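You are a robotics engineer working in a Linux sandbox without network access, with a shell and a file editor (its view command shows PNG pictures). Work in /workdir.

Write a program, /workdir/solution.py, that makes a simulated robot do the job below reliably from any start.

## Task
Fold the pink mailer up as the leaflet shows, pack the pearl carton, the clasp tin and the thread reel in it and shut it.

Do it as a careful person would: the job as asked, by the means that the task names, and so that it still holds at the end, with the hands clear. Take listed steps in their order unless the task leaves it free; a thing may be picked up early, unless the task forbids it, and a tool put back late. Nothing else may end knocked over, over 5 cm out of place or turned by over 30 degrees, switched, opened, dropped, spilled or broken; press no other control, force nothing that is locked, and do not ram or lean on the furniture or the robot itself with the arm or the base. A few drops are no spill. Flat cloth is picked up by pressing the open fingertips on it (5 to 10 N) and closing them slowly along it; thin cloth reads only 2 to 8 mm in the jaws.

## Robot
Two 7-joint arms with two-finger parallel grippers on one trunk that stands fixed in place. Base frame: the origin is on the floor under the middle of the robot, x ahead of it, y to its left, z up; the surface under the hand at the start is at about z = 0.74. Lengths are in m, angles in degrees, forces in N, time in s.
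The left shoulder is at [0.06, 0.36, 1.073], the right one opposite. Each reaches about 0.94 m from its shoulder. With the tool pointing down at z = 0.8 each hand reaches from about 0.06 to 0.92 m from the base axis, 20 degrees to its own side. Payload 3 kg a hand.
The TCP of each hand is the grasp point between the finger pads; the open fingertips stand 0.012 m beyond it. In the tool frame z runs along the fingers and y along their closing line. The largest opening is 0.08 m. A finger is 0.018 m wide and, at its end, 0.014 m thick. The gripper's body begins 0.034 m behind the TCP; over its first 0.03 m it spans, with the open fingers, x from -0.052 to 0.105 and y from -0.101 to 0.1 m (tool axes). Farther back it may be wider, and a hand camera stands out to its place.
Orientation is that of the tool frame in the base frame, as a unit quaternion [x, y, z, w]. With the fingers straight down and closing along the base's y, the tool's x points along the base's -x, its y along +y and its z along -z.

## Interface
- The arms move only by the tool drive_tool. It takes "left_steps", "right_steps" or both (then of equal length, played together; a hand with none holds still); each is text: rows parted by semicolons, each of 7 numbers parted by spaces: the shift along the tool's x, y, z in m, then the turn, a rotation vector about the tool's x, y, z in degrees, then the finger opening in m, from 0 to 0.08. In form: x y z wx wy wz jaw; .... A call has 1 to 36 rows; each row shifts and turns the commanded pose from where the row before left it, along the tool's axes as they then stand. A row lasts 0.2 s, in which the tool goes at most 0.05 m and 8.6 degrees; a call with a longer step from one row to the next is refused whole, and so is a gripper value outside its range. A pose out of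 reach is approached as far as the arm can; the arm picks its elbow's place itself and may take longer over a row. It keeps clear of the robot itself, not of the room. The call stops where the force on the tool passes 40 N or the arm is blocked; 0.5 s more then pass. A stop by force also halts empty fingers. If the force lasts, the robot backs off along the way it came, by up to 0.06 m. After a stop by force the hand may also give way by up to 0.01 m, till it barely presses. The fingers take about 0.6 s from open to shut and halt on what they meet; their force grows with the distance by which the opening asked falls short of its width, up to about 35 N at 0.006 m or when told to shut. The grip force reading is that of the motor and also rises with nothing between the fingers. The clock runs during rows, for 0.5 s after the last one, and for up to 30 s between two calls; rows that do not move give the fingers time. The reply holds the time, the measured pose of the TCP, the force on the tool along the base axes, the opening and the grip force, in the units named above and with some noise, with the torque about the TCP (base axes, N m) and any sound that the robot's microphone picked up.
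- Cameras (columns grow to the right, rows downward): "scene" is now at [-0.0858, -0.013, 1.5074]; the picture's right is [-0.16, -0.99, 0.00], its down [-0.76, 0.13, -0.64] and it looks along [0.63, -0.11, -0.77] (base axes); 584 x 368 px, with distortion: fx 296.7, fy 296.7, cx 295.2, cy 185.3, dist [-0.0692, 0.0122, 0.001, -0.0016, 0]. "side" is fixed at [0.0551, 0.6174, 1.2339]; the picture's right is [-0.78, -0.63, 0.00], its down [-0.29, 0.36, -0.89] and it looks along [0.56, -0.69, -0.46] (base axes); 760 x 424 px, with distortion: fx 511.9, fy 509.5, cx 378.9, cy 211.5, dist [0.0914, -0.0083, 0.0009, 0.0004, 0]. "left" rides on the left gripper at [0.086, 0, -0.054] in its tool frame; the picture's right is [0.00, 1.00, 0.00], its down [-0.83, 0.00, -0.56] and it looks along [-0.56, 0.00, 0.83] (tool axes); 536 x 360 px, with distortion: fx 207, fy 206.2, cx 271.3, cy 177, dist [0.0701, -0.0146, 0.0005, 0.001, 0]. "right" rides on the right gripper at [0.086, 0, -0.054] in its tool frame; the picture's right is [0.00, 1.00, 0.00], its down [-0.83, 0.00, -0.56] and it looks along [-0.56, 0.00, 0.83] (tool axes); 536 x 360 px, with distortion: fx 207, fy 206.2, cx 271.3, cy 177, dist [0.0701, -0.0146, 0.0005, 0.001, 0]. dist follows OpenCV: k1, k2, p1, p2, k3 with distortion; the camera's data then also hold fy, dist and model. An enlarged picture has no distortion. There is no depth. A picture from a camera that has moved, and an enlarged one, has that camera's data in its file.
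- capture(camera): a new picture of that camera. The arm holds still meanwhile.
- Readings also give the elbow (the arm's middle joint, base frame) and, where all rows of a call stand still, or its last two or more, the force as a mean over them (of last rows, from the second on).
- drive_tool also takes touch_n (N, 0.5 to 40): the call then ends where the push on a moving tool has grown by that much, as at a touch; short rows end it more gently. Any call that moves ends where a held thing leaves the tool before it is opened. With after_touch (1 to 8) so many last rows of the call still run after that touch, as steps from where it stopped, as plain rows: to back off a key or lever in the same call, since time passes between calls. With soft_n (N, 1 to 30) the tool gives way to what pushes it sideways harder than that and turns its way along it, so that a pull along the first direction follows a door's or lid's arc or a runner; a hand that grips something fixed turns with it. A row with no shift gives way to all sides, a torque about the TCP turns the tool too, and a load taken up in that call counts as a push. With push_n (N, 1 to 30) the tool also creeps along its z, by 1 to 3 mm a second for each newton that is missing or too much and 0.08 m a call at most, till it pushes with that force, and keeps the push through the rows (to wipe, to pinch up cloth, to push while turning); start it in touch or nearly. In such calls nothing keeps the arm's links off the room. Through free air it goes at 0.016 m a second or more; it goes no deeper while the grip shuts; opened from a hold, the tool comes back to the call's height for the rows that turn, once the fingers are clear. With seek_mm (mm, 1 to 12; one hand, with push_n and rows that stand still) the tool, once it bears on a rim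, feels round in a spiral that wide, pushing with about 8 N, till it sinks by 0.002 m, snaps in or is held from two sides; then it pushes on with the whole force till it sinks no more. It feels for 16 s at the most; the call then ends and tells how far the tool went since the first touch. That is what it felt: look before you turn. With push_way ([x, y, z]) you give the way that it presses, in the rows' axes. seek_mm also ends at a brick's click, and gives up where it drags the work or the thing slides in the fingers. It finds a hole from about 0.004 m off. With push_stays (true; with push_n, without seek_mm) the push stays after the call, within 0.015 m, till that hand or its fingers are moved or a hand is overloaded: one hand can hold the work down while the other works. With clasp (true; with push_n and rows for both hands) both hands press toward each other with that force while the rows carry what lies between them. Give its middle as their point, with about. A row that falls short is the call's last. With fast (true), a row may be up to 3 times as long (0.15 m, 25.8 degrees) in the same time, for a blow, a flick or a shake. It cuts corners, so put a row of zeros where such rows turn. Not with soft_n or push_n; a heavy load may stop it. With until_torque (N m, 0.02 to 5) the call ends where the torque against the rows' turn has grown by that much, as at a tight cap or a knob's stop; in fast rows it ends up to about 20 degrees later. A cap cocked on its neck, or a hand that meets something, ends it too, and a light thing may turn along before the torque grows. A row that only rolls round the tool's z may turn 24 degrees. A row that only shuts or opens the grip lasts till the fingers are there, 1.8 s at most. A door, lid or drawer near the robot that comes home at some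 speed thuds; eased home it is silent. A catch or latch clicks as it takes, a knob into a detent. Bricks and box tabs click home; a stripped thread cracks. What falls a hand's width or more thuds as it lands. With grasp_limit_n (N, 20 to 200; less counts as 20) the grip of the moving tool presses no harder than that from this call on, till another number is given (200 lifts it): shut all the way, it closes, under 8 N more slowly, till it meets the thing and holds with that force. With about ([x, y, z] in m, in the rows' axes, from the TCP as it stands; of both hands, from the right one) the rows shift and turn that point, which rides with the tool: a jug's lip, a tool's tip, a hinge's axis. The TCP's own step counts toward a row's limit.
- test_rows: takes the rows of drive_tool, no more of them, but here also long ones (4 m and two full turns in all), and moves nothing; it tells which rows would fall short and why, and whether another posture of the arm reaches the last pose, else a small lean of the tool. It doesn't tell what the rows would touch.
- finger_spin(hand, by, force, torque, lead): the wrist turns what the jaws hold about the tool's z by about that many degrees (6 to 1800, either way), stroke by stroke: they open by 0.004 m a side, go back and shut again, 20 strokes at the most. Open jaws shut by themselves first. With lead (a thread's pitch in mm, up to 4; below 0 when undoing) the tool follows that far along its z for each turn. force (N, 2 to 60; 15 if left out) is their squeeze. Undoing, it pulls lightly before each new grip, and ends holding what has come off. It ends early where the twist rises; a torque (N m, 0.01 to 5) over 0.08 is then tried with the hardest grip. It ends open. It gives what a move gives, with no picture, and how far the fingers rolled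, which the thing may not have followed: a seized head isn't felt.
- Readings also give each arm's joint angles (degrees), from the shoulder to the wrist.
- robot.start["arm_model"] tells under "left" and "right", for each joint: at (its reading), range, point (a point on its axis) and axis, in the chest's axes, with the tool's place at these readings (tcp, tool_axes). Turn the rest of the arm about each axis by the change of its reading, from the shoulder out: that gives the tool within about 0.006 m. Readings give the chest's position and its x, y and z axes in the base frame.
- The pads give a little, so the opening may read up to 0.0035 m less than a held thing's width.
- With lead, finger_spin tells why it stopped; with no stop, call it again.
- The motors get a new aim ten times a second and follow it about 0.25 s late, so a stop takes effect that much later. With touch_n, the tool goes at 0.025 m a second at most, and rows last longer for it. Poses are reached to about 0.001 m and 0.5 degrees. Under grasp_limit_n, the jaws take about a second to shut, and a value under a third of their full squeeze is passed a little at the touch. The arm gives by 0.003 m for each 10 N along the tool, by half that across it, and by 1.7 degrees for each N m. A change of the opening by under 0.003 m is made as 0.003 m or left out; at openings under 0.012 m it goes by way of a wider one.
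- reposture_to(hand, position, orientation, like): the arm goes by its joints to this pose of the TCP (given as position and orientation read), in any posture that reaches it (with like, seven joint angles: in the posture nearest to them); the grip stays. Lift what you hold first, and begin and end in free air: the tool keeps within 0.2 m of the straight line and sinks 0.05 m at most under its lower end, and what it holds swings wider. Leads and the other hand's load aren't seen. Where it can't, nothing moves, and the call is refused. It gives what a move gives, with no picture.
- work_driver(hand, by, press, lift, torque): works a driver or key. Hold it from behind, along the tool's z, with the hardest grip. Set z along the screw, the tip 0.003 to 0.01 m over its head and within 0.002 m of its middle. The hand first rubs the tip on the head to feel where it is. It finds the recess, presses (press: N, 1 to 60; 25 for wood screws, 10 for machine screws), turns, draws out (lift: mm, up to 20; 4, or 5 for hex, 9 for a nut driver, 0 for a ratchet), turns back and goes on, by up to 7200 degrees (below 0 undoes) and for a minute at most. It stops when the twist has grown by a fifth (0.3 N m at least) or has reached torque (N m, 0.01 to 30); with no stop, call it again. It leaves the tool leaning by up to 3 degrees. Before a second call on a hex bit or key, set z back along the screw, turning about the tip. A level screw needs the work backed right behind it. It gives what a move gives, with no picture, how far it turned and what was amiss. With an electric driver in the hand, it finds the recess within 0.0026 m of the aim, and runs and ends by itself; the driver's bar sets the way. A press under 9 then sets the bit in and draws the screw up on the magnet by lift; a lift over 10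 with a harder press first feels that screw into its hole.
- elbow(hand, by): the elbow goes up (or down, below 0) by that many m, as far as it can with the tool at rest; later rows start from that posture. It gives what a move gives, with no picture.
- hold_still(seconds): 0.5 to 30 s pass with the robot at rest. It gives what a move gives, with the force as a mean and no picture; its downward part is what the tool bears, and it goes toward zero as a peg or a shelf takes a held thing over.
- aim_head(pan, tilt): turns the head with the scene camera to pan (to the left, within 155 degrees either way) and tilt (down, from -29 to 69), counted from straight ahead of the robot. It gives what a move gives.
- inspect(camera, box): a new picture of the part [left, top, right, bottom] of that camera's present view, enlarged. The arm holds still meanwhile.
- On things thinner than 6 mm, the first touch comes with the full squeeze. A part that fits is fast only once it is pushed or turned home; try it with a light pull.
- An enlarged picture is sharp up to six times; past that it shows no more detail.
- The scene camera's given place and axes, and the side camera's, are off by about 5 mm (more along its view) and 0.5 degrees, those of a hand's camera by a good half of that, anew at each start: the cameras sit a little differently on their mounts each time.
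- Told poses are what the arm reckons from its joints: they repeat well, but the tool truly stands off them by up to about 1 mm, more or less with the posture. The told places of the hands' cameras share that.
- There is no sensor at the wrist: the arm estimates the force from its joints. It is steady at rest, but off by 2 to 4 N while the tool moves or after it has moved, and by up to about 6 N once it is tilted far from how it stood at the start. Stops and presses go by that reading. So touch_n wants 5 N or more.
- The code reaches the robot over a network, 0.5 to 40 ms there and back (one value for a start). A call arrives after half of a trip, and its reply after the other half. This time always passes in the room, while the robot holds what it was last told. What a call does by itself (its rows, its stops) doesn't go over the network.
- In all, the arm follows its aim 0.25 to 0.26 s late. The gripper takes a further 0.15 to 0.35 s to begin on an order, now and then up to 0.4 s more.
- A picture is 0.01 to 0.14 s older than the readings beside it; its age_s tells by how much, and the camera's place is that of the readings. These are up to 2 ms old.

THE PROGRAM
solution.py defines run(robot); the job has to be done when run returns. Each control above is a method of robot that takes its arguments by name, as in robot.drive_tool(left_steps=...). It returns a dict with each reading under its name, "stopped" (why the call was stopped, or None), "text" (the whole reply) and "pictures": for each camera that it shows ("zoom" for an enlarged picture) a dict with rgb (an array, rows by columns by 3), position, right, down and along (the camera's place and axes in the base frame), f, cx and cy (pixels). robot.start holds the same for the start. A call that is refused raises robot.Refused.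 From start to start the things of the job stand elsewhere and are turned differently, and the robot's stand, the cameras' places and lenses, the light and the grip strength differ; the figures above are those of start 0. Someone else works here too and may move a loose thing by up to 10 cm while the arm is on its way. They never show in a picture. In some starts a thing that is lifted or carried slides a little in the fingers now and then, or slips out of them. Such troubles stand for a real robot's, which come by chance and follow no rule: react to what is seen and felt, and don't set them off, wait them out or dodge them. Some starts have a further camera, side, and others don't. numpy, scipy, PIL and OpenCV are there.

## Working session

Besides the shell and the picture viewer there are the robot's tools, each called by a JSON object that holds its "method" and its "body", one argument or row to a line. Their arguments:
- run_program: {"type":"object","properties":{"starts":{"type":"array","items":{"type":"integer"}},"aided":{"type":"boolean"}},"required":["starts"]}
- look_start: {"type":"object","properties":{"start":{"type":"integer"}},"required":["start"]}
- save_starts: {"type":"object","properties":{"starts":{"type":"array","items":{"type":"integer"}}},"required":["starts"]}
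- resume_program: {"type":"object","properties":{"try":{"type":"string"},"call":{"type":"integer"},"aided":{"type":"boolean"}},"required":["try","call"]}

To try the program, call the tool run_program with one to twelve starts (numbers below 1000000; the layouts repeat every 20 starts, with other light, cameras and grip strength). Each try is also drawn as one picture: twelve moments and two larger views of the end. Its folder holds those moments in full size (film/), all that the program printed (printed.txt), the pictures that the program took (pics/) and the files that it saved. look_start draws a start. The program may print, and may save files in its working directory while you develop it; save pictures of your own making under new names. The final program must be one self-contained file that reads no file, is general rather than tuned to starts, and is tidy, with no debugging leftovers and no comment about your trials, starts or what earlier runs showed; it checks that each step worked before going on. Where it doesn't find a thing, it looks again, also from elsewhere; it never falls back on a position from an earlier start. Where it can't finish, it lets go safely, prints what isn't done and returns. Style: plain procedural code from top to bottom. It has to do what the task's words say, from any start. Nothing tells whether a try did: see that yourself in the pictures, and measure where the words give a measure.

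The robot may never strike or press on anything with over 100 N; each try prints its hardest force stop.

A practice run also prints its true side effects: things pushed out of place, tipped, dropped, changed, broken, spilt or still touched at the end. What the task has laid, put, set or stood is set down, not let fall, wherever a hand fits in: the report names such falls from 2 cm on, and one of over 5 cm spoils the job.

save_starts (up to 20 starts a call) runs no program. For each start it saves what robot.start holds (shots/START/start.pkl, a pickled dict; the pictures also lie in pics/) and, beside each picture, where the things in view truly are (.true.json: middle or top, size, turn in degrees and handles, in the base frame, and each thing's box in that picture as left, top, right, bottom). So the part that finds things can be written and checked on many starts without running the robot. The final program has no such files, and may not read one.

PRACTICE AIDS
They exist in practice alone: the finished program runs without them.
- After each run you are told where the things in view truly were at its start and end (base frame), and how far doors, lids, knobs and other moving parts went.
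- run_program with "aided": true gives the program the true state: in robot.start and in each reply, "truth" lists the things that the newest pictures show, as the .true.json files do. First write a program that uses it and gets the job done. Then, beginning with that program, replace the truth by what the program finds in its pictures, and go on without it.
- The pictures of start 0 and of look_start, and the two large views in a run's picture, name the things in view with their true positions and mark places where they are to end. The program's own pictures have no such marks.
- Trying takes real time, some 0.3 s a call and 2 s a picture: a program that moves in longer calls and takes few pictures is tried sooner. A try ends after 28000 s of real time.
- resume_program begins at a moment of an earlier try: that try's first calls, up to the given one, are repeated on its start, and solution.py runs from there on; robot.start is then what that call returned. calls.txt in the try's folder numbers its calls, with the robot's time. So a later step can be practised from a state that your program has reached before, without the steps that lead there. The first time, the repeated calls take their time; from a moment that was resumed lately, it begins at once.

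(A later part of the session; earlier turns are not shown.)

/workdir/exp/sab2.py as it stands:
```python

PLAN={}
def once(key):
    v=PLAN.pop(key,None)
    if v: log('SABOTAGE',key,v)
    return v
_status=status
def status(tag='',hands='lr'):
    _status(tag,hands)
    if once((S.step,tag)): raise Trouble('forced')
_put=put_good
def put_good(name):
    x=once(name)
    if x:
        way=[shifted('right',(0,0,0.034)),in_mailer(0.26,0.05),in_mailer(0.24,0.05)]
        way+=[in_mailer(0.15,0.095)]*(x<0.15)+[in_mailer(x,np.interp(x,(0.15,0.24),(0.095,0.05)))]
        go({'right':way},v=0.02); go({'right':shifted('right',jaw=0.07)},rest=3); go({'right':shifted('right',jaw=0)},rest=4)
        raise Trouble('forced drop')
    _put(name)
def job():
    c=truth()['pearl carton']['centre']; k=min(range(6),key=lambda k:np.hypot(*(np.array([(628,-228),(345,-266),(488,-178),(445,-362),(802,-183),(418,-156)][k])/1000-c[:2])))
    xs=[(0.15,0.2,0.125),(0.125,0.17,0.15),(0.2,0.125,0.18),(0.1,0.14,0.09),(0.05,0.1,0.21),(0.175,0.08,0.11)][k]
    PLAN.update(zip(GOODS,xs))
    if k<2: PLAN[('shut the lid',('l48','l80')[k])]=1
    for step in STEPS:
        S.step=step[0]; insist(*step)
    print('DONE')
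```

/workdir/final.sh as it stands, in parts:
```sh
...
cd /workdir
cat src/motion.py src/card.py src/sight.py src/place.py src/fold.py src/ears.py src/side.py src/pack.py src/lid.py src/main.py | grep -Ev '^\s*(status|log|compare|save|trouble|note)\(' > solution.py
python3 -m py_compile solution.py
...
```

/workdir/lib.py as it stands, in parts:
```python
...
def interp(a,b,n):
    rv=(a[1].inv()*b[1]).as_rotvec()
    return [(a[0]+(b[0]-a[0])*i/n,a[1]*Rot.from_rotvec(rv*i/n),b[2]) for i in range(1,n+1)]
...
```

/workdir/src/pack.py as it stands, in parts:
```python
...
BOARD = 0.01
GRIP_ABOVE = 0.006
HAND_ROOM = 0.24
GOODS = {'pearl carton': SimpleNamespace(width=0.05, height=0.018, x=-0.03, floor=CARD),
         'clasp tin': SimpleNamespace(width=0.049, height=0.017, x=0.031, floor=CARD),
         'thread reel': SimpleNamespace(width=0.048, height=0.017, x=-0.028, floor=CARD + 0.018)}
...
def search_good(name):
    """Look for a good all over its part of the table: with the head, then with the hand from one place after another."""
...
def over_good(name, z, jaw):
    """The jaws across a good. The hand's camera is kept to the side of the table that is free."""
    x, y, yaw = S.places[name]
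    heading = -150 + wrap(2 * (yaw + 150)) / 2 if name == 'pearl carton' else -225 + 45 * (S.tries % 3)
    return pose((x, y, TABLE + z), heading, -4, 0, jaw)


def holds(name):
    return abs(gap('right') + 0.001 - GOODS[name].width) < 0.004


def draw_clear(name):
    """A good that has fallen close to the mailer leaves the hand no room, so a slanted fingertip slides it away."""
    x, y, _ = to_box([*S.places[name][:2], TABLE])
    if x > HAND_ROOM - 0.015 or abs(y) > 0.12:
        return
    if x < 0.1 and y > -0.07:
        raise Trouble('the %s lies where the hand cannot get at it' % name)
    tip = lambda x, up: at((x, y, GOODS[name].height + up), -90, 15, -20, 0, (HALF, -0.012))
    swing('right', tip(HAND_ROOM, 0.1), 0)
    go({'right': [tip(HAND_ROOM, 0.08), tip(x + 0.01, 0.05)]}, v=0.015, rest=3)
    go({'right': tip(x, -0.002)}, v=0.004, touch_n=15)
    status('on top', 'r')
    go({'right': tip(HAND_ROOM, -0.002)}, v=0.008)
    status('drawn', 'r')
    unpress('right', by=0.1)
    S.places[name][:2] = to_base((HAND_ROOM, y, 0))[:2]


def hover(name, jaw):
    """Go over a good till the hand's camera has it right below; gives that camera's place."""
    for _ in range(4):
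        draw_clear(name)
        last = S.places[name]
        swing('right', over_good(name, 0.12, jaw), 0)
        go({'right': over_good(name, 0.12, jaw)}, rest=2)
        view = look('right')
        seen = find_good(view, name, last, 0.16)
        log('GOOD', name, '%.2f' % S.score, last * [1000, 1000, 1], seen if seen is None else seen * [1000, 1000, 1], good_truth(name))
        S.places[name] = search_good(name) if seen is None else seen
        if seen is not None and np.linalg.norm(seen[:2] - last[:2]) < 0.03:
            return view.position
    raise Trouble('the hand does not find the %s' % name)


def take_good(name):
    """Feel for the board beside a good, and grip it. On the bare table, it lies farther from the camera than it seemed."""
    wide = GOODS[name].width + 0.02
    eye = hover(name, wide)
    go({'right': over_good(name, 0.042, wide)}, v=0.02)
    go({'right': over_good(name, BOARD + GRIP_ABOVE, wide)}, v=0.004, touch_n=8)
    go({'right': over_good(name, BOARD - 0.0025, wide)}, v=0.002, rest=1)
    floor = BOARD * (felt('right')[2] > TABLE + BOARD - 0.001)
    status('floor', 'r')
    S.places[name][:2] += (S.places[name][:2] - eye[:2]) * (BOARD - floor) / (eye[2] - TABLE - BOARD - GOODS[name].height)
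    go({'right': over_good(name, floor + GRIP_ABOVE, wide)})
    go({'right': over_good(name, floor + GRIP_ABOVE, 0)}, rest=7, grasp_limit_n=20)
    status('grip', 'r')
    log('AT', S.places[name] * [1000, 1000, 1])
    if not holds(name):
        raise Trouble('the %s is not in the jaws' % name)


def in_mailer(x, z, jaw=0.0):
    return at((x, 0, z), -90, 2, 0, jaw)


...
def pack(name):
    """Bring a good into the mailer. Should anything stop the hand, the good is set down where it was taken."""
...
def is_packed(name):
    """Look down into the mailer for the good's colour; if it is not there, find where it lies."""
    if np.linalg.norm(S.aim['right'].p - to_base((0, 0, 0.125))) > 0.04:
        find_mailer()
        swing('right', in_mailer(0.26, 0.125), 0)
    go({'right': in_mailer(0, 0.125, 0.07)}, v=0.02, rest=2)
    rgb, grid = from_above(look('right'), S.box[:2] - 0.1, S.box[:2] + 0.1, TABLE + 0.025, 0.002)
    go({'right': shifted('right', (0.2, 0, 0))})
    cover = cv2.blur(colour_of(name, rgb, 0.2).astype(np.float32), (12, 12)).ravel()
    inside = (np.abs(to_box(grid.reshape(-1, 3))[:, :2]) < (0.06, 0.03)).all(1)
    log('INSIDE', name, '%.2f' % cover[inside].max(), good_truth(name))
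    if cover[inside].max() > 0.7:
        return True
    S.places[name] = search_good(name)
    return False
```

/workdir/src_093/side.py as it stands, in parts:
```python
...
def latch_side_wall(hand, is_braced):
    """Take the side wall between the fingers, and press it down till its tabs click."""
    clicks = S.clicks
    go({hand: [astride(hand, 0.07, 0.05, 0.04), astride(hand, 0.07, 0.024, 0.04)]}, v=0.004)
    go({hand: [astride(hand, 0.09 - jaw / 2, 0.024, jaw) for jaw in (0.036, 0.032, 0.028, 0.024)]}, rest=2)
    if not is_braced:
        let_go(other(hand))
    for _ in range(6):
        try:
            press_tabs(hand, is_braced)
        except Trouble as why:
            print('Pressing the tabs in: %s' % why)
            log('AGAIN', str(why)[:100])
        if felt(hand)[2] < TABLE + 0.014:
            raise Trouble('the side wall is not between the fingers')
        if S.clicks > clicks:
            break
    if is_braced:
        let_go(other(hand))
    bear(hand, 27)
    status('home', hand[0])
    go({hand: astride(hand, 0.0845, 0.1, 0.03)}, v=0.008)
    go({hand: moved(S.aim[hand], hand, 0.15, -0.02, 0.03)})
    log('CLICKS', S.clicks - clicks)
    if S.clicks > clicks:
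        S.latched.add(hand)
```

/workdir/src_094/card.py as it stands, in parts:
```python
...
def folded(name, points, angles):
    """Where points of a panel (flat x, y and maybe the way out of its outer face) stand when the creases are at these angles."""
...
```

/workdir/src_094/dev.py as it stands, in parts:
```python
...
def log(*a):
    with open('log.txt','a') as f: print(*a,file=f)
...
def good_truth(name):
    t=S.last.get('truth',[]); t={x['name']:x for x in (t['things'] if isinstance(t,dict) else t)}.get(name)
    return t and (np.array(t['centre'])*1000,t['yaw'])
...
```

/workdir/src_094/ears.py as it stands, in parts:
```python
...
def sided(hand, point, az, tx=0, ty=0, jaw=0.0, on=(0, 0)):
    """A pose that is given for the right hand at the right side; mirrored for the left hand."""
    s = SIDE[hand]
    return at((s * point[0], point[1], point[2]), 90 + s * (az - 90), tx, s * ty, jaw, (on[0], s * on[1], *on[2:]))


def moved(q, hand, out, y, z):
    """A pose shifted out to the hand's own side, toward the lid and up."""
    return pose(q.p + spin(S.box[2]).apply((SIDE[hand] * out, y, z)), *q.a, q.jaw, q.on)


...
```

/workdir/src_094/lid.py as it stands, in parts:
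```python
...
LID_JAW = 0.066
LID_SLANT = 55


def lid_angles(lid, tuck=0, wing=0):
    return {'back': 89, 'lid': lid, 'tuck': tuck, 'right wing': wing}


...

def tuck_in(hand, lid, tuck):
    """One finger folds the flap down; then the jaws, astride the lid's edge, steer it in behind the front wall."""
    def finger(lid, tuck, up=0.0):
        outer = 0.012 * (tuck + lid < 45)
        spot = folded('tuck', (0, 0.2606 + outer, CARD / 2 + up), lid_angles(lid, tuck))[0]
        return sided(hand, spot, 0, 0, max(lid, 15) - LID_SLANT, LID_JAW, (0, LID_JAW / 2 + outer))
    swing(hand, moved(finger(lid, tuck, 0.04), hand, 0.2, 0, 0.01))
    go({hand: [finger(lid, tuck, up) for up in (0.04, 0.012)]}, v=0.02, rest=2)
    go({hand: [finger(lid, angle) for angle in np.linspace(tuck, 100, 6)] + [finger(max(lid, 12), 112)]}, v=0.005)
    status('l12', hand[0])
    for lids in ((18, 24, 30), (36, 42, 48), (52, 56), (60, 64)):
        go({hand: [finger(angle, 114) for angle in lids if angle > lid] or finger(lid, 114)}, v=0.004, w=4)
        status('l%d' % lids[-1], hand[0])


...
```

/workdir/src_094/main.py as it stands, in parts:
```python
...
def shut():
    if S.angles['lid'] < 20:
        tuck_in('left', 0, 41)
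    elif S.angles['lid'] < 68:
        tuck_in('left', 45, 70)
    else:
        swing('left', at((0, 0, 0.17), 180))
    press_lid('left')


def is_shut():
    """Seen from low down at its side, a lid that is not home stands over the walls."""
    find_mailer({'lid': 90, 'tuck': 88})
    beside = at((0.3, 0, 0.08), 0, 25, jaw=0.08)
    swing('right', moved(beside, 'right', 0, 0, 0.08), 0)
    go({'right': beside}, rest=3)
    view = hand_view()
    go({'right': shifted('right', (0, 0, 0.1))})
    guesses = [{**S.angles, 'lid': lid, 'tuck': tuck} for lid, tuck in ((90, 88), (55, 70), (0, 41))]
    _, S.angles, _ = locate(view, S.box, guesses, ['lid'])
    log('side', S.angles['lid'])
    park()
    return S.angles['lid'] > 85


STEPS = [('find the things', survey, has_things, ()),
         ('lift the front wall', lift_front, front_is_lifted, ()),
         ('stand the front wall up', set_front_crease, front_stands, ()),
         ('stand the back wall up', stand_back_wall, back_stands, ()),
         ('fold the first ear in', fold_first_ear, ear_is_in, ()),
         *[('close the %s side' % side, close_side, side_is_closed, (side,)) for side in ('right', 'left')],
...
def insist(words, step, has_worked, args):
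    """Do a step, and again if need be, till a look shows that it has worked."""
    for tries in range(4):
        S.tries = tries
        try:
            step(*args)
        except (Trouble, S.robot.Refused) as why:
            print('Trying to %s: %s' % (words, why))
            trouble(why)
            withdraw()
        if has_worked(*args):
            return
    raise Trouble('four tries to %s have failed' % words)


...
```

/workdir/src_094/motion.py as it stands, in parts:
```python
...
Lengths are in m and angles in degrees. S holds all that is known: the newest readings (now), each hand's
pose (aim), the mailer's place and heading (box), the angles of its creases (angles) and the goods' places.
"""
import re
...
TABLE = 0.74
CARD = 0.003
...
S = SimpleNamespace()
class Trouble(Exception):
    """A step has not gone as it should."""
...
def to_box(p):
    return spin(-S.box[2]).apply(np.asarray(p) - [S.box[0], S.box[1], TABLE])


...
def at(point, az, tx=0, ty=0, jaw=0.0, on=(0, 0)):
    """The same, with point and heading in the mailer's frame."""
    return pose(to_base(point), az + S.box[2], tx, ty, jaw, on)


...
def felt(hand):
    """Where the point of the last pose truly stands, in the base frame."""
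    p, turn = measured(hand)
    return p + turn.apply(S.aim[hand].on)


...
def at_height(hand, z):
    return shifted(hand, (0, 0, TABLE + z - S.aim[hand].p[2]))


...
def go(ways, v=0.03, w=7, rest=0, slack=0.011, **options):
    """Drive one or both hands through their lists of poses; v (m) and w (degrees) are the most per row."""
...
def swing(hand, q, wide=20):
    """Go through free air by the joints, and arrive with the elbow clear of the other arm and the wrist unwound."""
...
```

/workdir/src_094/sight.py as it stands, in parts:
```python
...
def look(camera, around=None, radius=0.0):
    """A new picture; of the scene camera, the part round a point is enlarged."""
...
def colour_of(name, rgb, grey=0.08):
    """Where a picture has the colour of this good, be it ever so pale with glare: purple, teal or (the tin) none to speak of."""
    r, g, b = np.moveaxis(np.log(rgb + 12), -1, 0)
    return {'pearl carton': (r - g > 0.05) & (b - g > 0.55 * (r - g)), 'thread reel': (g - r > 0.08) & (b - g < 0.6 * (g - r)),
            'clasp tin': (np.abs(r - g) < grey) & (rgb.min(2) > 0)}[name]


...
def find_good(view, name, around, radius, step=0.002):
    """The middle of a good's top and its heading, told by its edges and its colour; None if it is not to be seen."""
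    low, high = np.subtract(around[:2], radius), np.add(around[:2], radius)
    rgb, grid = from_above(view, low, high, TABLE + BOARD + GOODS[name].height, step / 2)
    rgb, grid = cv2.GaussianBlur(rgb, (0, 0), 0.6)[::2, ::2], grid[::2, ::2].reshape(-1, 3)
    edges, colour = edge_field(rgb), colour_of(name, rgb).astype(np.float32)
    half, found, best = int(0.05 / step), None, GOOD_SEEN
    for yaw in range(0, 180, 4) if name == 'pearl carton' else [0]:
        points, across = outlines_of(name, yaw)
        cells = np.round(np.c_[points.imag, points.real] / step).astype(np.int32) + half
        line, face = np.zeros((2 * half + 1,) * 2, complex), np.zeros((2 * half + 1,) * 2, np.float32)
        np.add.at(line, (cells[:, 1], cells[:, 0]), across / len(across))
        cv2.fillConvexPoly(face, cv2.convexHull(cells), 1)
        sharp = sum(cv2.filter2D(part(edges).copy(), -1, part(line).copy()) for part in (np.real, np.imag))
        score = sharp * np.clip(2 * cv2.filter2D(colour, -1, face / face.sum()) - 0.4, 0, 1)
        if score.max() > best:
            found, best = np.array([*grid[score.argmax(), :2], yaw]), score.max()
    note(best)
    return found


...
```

```bash
cd /workdir && python3 - <<'E'
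def sub(p,*pairs):
    s=open(p).read()
    for a,b in pairs:
        assert s.count(a)==1,(p,a,s.count(a)); s=s.replace(a,b)
    open(p,'w').write(s)
s=open('src/pack.py').read()
a=s.index('def hover'); b=s.index('def in_mailer')
s=s[:a]+'''def hover(name, jaw):
    """Go over a good, till a new look finds it right below the hand."""
    for _ in range(4):
        draw_clear(name)
        last = S.places[name]
        swing('right', over_good(name, 0.12, jaw), 0)
        go({'right': over_good(name, 0.12, jaw)}, rest=2)
        seen = find_good(look('right'), name, last, 0.16)
        log('GOOD', name, '%.2f' % S.score, last * [1000, 1000, 1], seen if seen is None else seen * [1000, 1000, 1], good_truth(name))
        S.places[name] = search_good(name) if seen is None else seen
        if np.linalg.norm(S.places[name][:2] - last[:2]) < 0.03:
            return
    raise Trouble('the hand does not find the %s' % name)


def take_good(name):
    """Feel for the board beside a good, and grip it. On the bare table, it lies farther from the camera than it seemed."""
    wide = GOODS[name].width + 0.02
    hover(name, wide)
    go({'right': [at_height('right', 0.12), over_good(name, 0.12, wide), over_good(name, 0.042, wide)]}, v=0.02)
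    go({'right': over_good(name, BOARD + GRIP_ABOVE, wide)}, v=0.004, touch_n=8)
    go({'right': over_good(name, BOARD - 0.0025, wide)}, v=0.002, rest=1)
    floor = BOARD * (felt('right')[2] > TABLE + BOARD - 0.001)
    status('floor', 'r')
    S.places[name][:2] += (S.places[name][:2] - S.eye[:2]) * (BOARD - floor) / (S.eye[2] - TABLE - BOARD - GOODS[name].height)
    go({'right': over_good(name, floor + GRIP_ABOVE, wide)})
    go({'right': over_good(name, floor + GRIP_ABOVE, 0)}, rest=7, grasp_limit_n=20)
    status('grip', 'r')
    log('AT', S.places[name] * [1000, 1000, 1])
    if not holds(name):
        raise Trouble('the %s is not in the jaws' % name)


'''+s[b:]
open('src/pack.py','w').write(s)
sub('src/pack.py',
 ("[at_height('right', 0.12), over_good(name, 0.12, wide), over_good(name, 0.042, wide)]","[over_good(name, 0.12, wide), over_good(name, 0.042, wide)]"),
 ("tip(x, -0.002)","tip(x, -0.003)"),("tip(HAND_ROOM, -0.002)","tip(HAND_ROOM, -0.003)"),("touch_n=15","touch_n=18"),
 ("""    cover = cv2.blur(colour_of(name, rgb, 0.2).astype(np.float32), (12, 12)).ravel()
    inside = (np.abs(to_box(grid.reshape(-1, 3))[:, :2]) < (0.06, 0.03)).all(1)
""","""    spots = np.abs(to_box(grid.reshape(-1, 3))[:, :2])
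    opening, inside = (spots < (0.085, 0.05)).all(1), (spots < (0.06, 0.03)).all(1)
    card_tint = np.median(np.log(rgb + 12).reshape(-1, 3)[opening] @ (1, -1, 0))
    cover = cv2.blur(colour_of(name, rgb, 0.74 * card_tint).astype(np.float32), (12, 12)).ravel()
"""))
sub('src/sight.py',
 ("            found, best = np.array([*grid[score.argmax(), :2], yaw]), score.max()\n","            found, best, S.eye = np.array([*grid[score.argmax(), :2], yaw]), score.max(), view.position\n"))
sub('src/motion.py',
 ("""pose (aim), the mailer's place and heading (box), the angles of its creases (angles) and the goods' places.
""","""pose (aim), the mailer's place and heading (box), the angles of its creases (angles), the goods' places
and the place of the camera that last saw one of them (eye).
"""))
s=open('src/lid.py').read()
a=s.index('def tuck_in')
s=s[:a]+'''def tuck_in(hand, lid):
    """One finger folds the flap down; then the jaws, astride the lid's edge, steer it in behind the front wall."""
    def finger(lid, tuck, up=0.0):
        outer = 0.012 * (tuck + lid < 45)
        spot = folded('tuck', (0, 0.2606 + outer, CARD / 2 + up), lid_angles(lid, tuck))[0]
        return sided(hand, spot, 0, 0, max(lid, 15) - LID_SLANT, LID_JAW, (0, LID_JAW / 2 + outer))
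    swing(hand, moved(finger(lid, 41, 0.04), hand, 0.2, 0, 0.01))
    go({hand: [finger(lid, 41, up) for up in (0.04, 0.012)]}, v=0.02, rest=2)
    go({hand: [finger(lid, tuck) for tuck in np.linspace(41, 100, 6)] + [finger(max(lid, 12), 112)]}, v=0.005)
    S.angles.update(SPRUNG_BACK)
    status('l12', hand[0])
    for lids in ((18, 24, 30), (36, 42, 48), (52, 56), (60, 64)):
        go({hand: [finger(angle, 114) for angle in lids if angle > lid] or finger(lid, 114)}, v=0.004, w=4)
        status('l%d' % lids[-1], hand[0])


def on_lid(hand, lid, r, jaw=0.08):
    """The rear finger on the lid, this far from its crease."""
    spot = folded('lid', (0, 0.117 + r, CARD / 2), lid_angles(lid))[0]
    return sided(hand, spot, 0, 0, np.interp(lid, (64, 80), (9, -10)), jaw, (0, -jaw / 2))


def lower_lid(hand):
    """The finger on the lid stays there and presses it down, while the hand tilts the other one over the front wall."""
    go({hand: [on_lid(hand, lid, 0.034, min(LID_JAW + 0.001 * (lid - 64), 0.08)) for lid in range(65, 81)]})
    status('l80', hand[0])
    go({hand: [on_lid(hand, lid, 0.034) for lid in range(82, 97, 2)]}, rest=5)
    status('l96', hand[0])
    go({hand: [on_lid(hand, 75, 0.034), on_lid(hand, 80, 0.07)]}, v=0.005)
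    status('off', hand[0])


def press_lid(hand):
    """Press the lid home near its front edge."""
    go({hand: on_lid(hand, 96, 0.07)}, v=0.003, rest=10)
    status('down', hand[0])
    off = on_lid(hand, 86, 0.07)
    go({hand: [off, moved(off, hand, 0, 0, 0.03)]}, v=0.004)
    go({hand: moved(off, hand, 0.12, 0, 0.08)})
    status('end', hand[0])
'''
s=s.replace("LID_SLANT = 55\n","LID_SLANT = 55\nSPRUNG_BACK = {'lid': 22, 'tuck': 65}\n")
open('src/lid.py','w').write(s)
sub('src/main.py',
 ("""    if S.angles['lid'] < 20:
        tuck_in('left', 0, 41)
    elif S.angles['lid'] < 68:
        tuck_in('left', 45, 70)
    else:
        swing('left', at((0, 0, 0.17), 180))
    press_lid('left')
""","""    lid = S.angles['lid']
    if lid < 68:
        tuck_in('left', lid * (lid > 10))
        lower_lid('left')
    else:
        above = moved(on_lid('left', 80, 0.07), 'left', 0, 0, 0.08)
        swing('left', above)
        go({'left': above}, rest=3)
    press_lid('left')
"""),
 ("((90, 88), (55, 70), (0, 41))","((90, 88), (55, 70), SPRUNG_BACK.values(), (0, 41))"),
 ("range(4):\n        S.tries","range(6):\n        S.tries"),("four tries","six tries"))
s=open('exp/sab2.py').read()
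a=s.index("    xs=[")
s=s[:a]+'''    xs=[(0.15,0.08,0.125),(0.125,0.075,0.15),(0.2,0.085,0.18),(0.02,0.08,0.09),(0.075,0.04,0.21),(0.175,0.08,0.11)][k]
    PLAN.update(zip(GOODS,xs))
    PLAN.update(dict.fromkeys([('shut the lid',t) for t in [('l48','l80'),('l64',),('l12','l56'),('l30','l96'),('l56','l64'),('l80',)][k]],1))
    for step in STEPS:
        S.step=step[0]; insist(*step)
    print('DONE')
'''
open('exp/sab2.py','w').write(s)
E
./final.sh && ./mk.sh exp/sab2.py
```

```text
undefined in unpress ['by']
unused globals []
1405 lines; longer than 140: []
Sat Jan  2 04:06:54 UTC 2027
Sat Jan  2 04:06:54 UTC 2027
```

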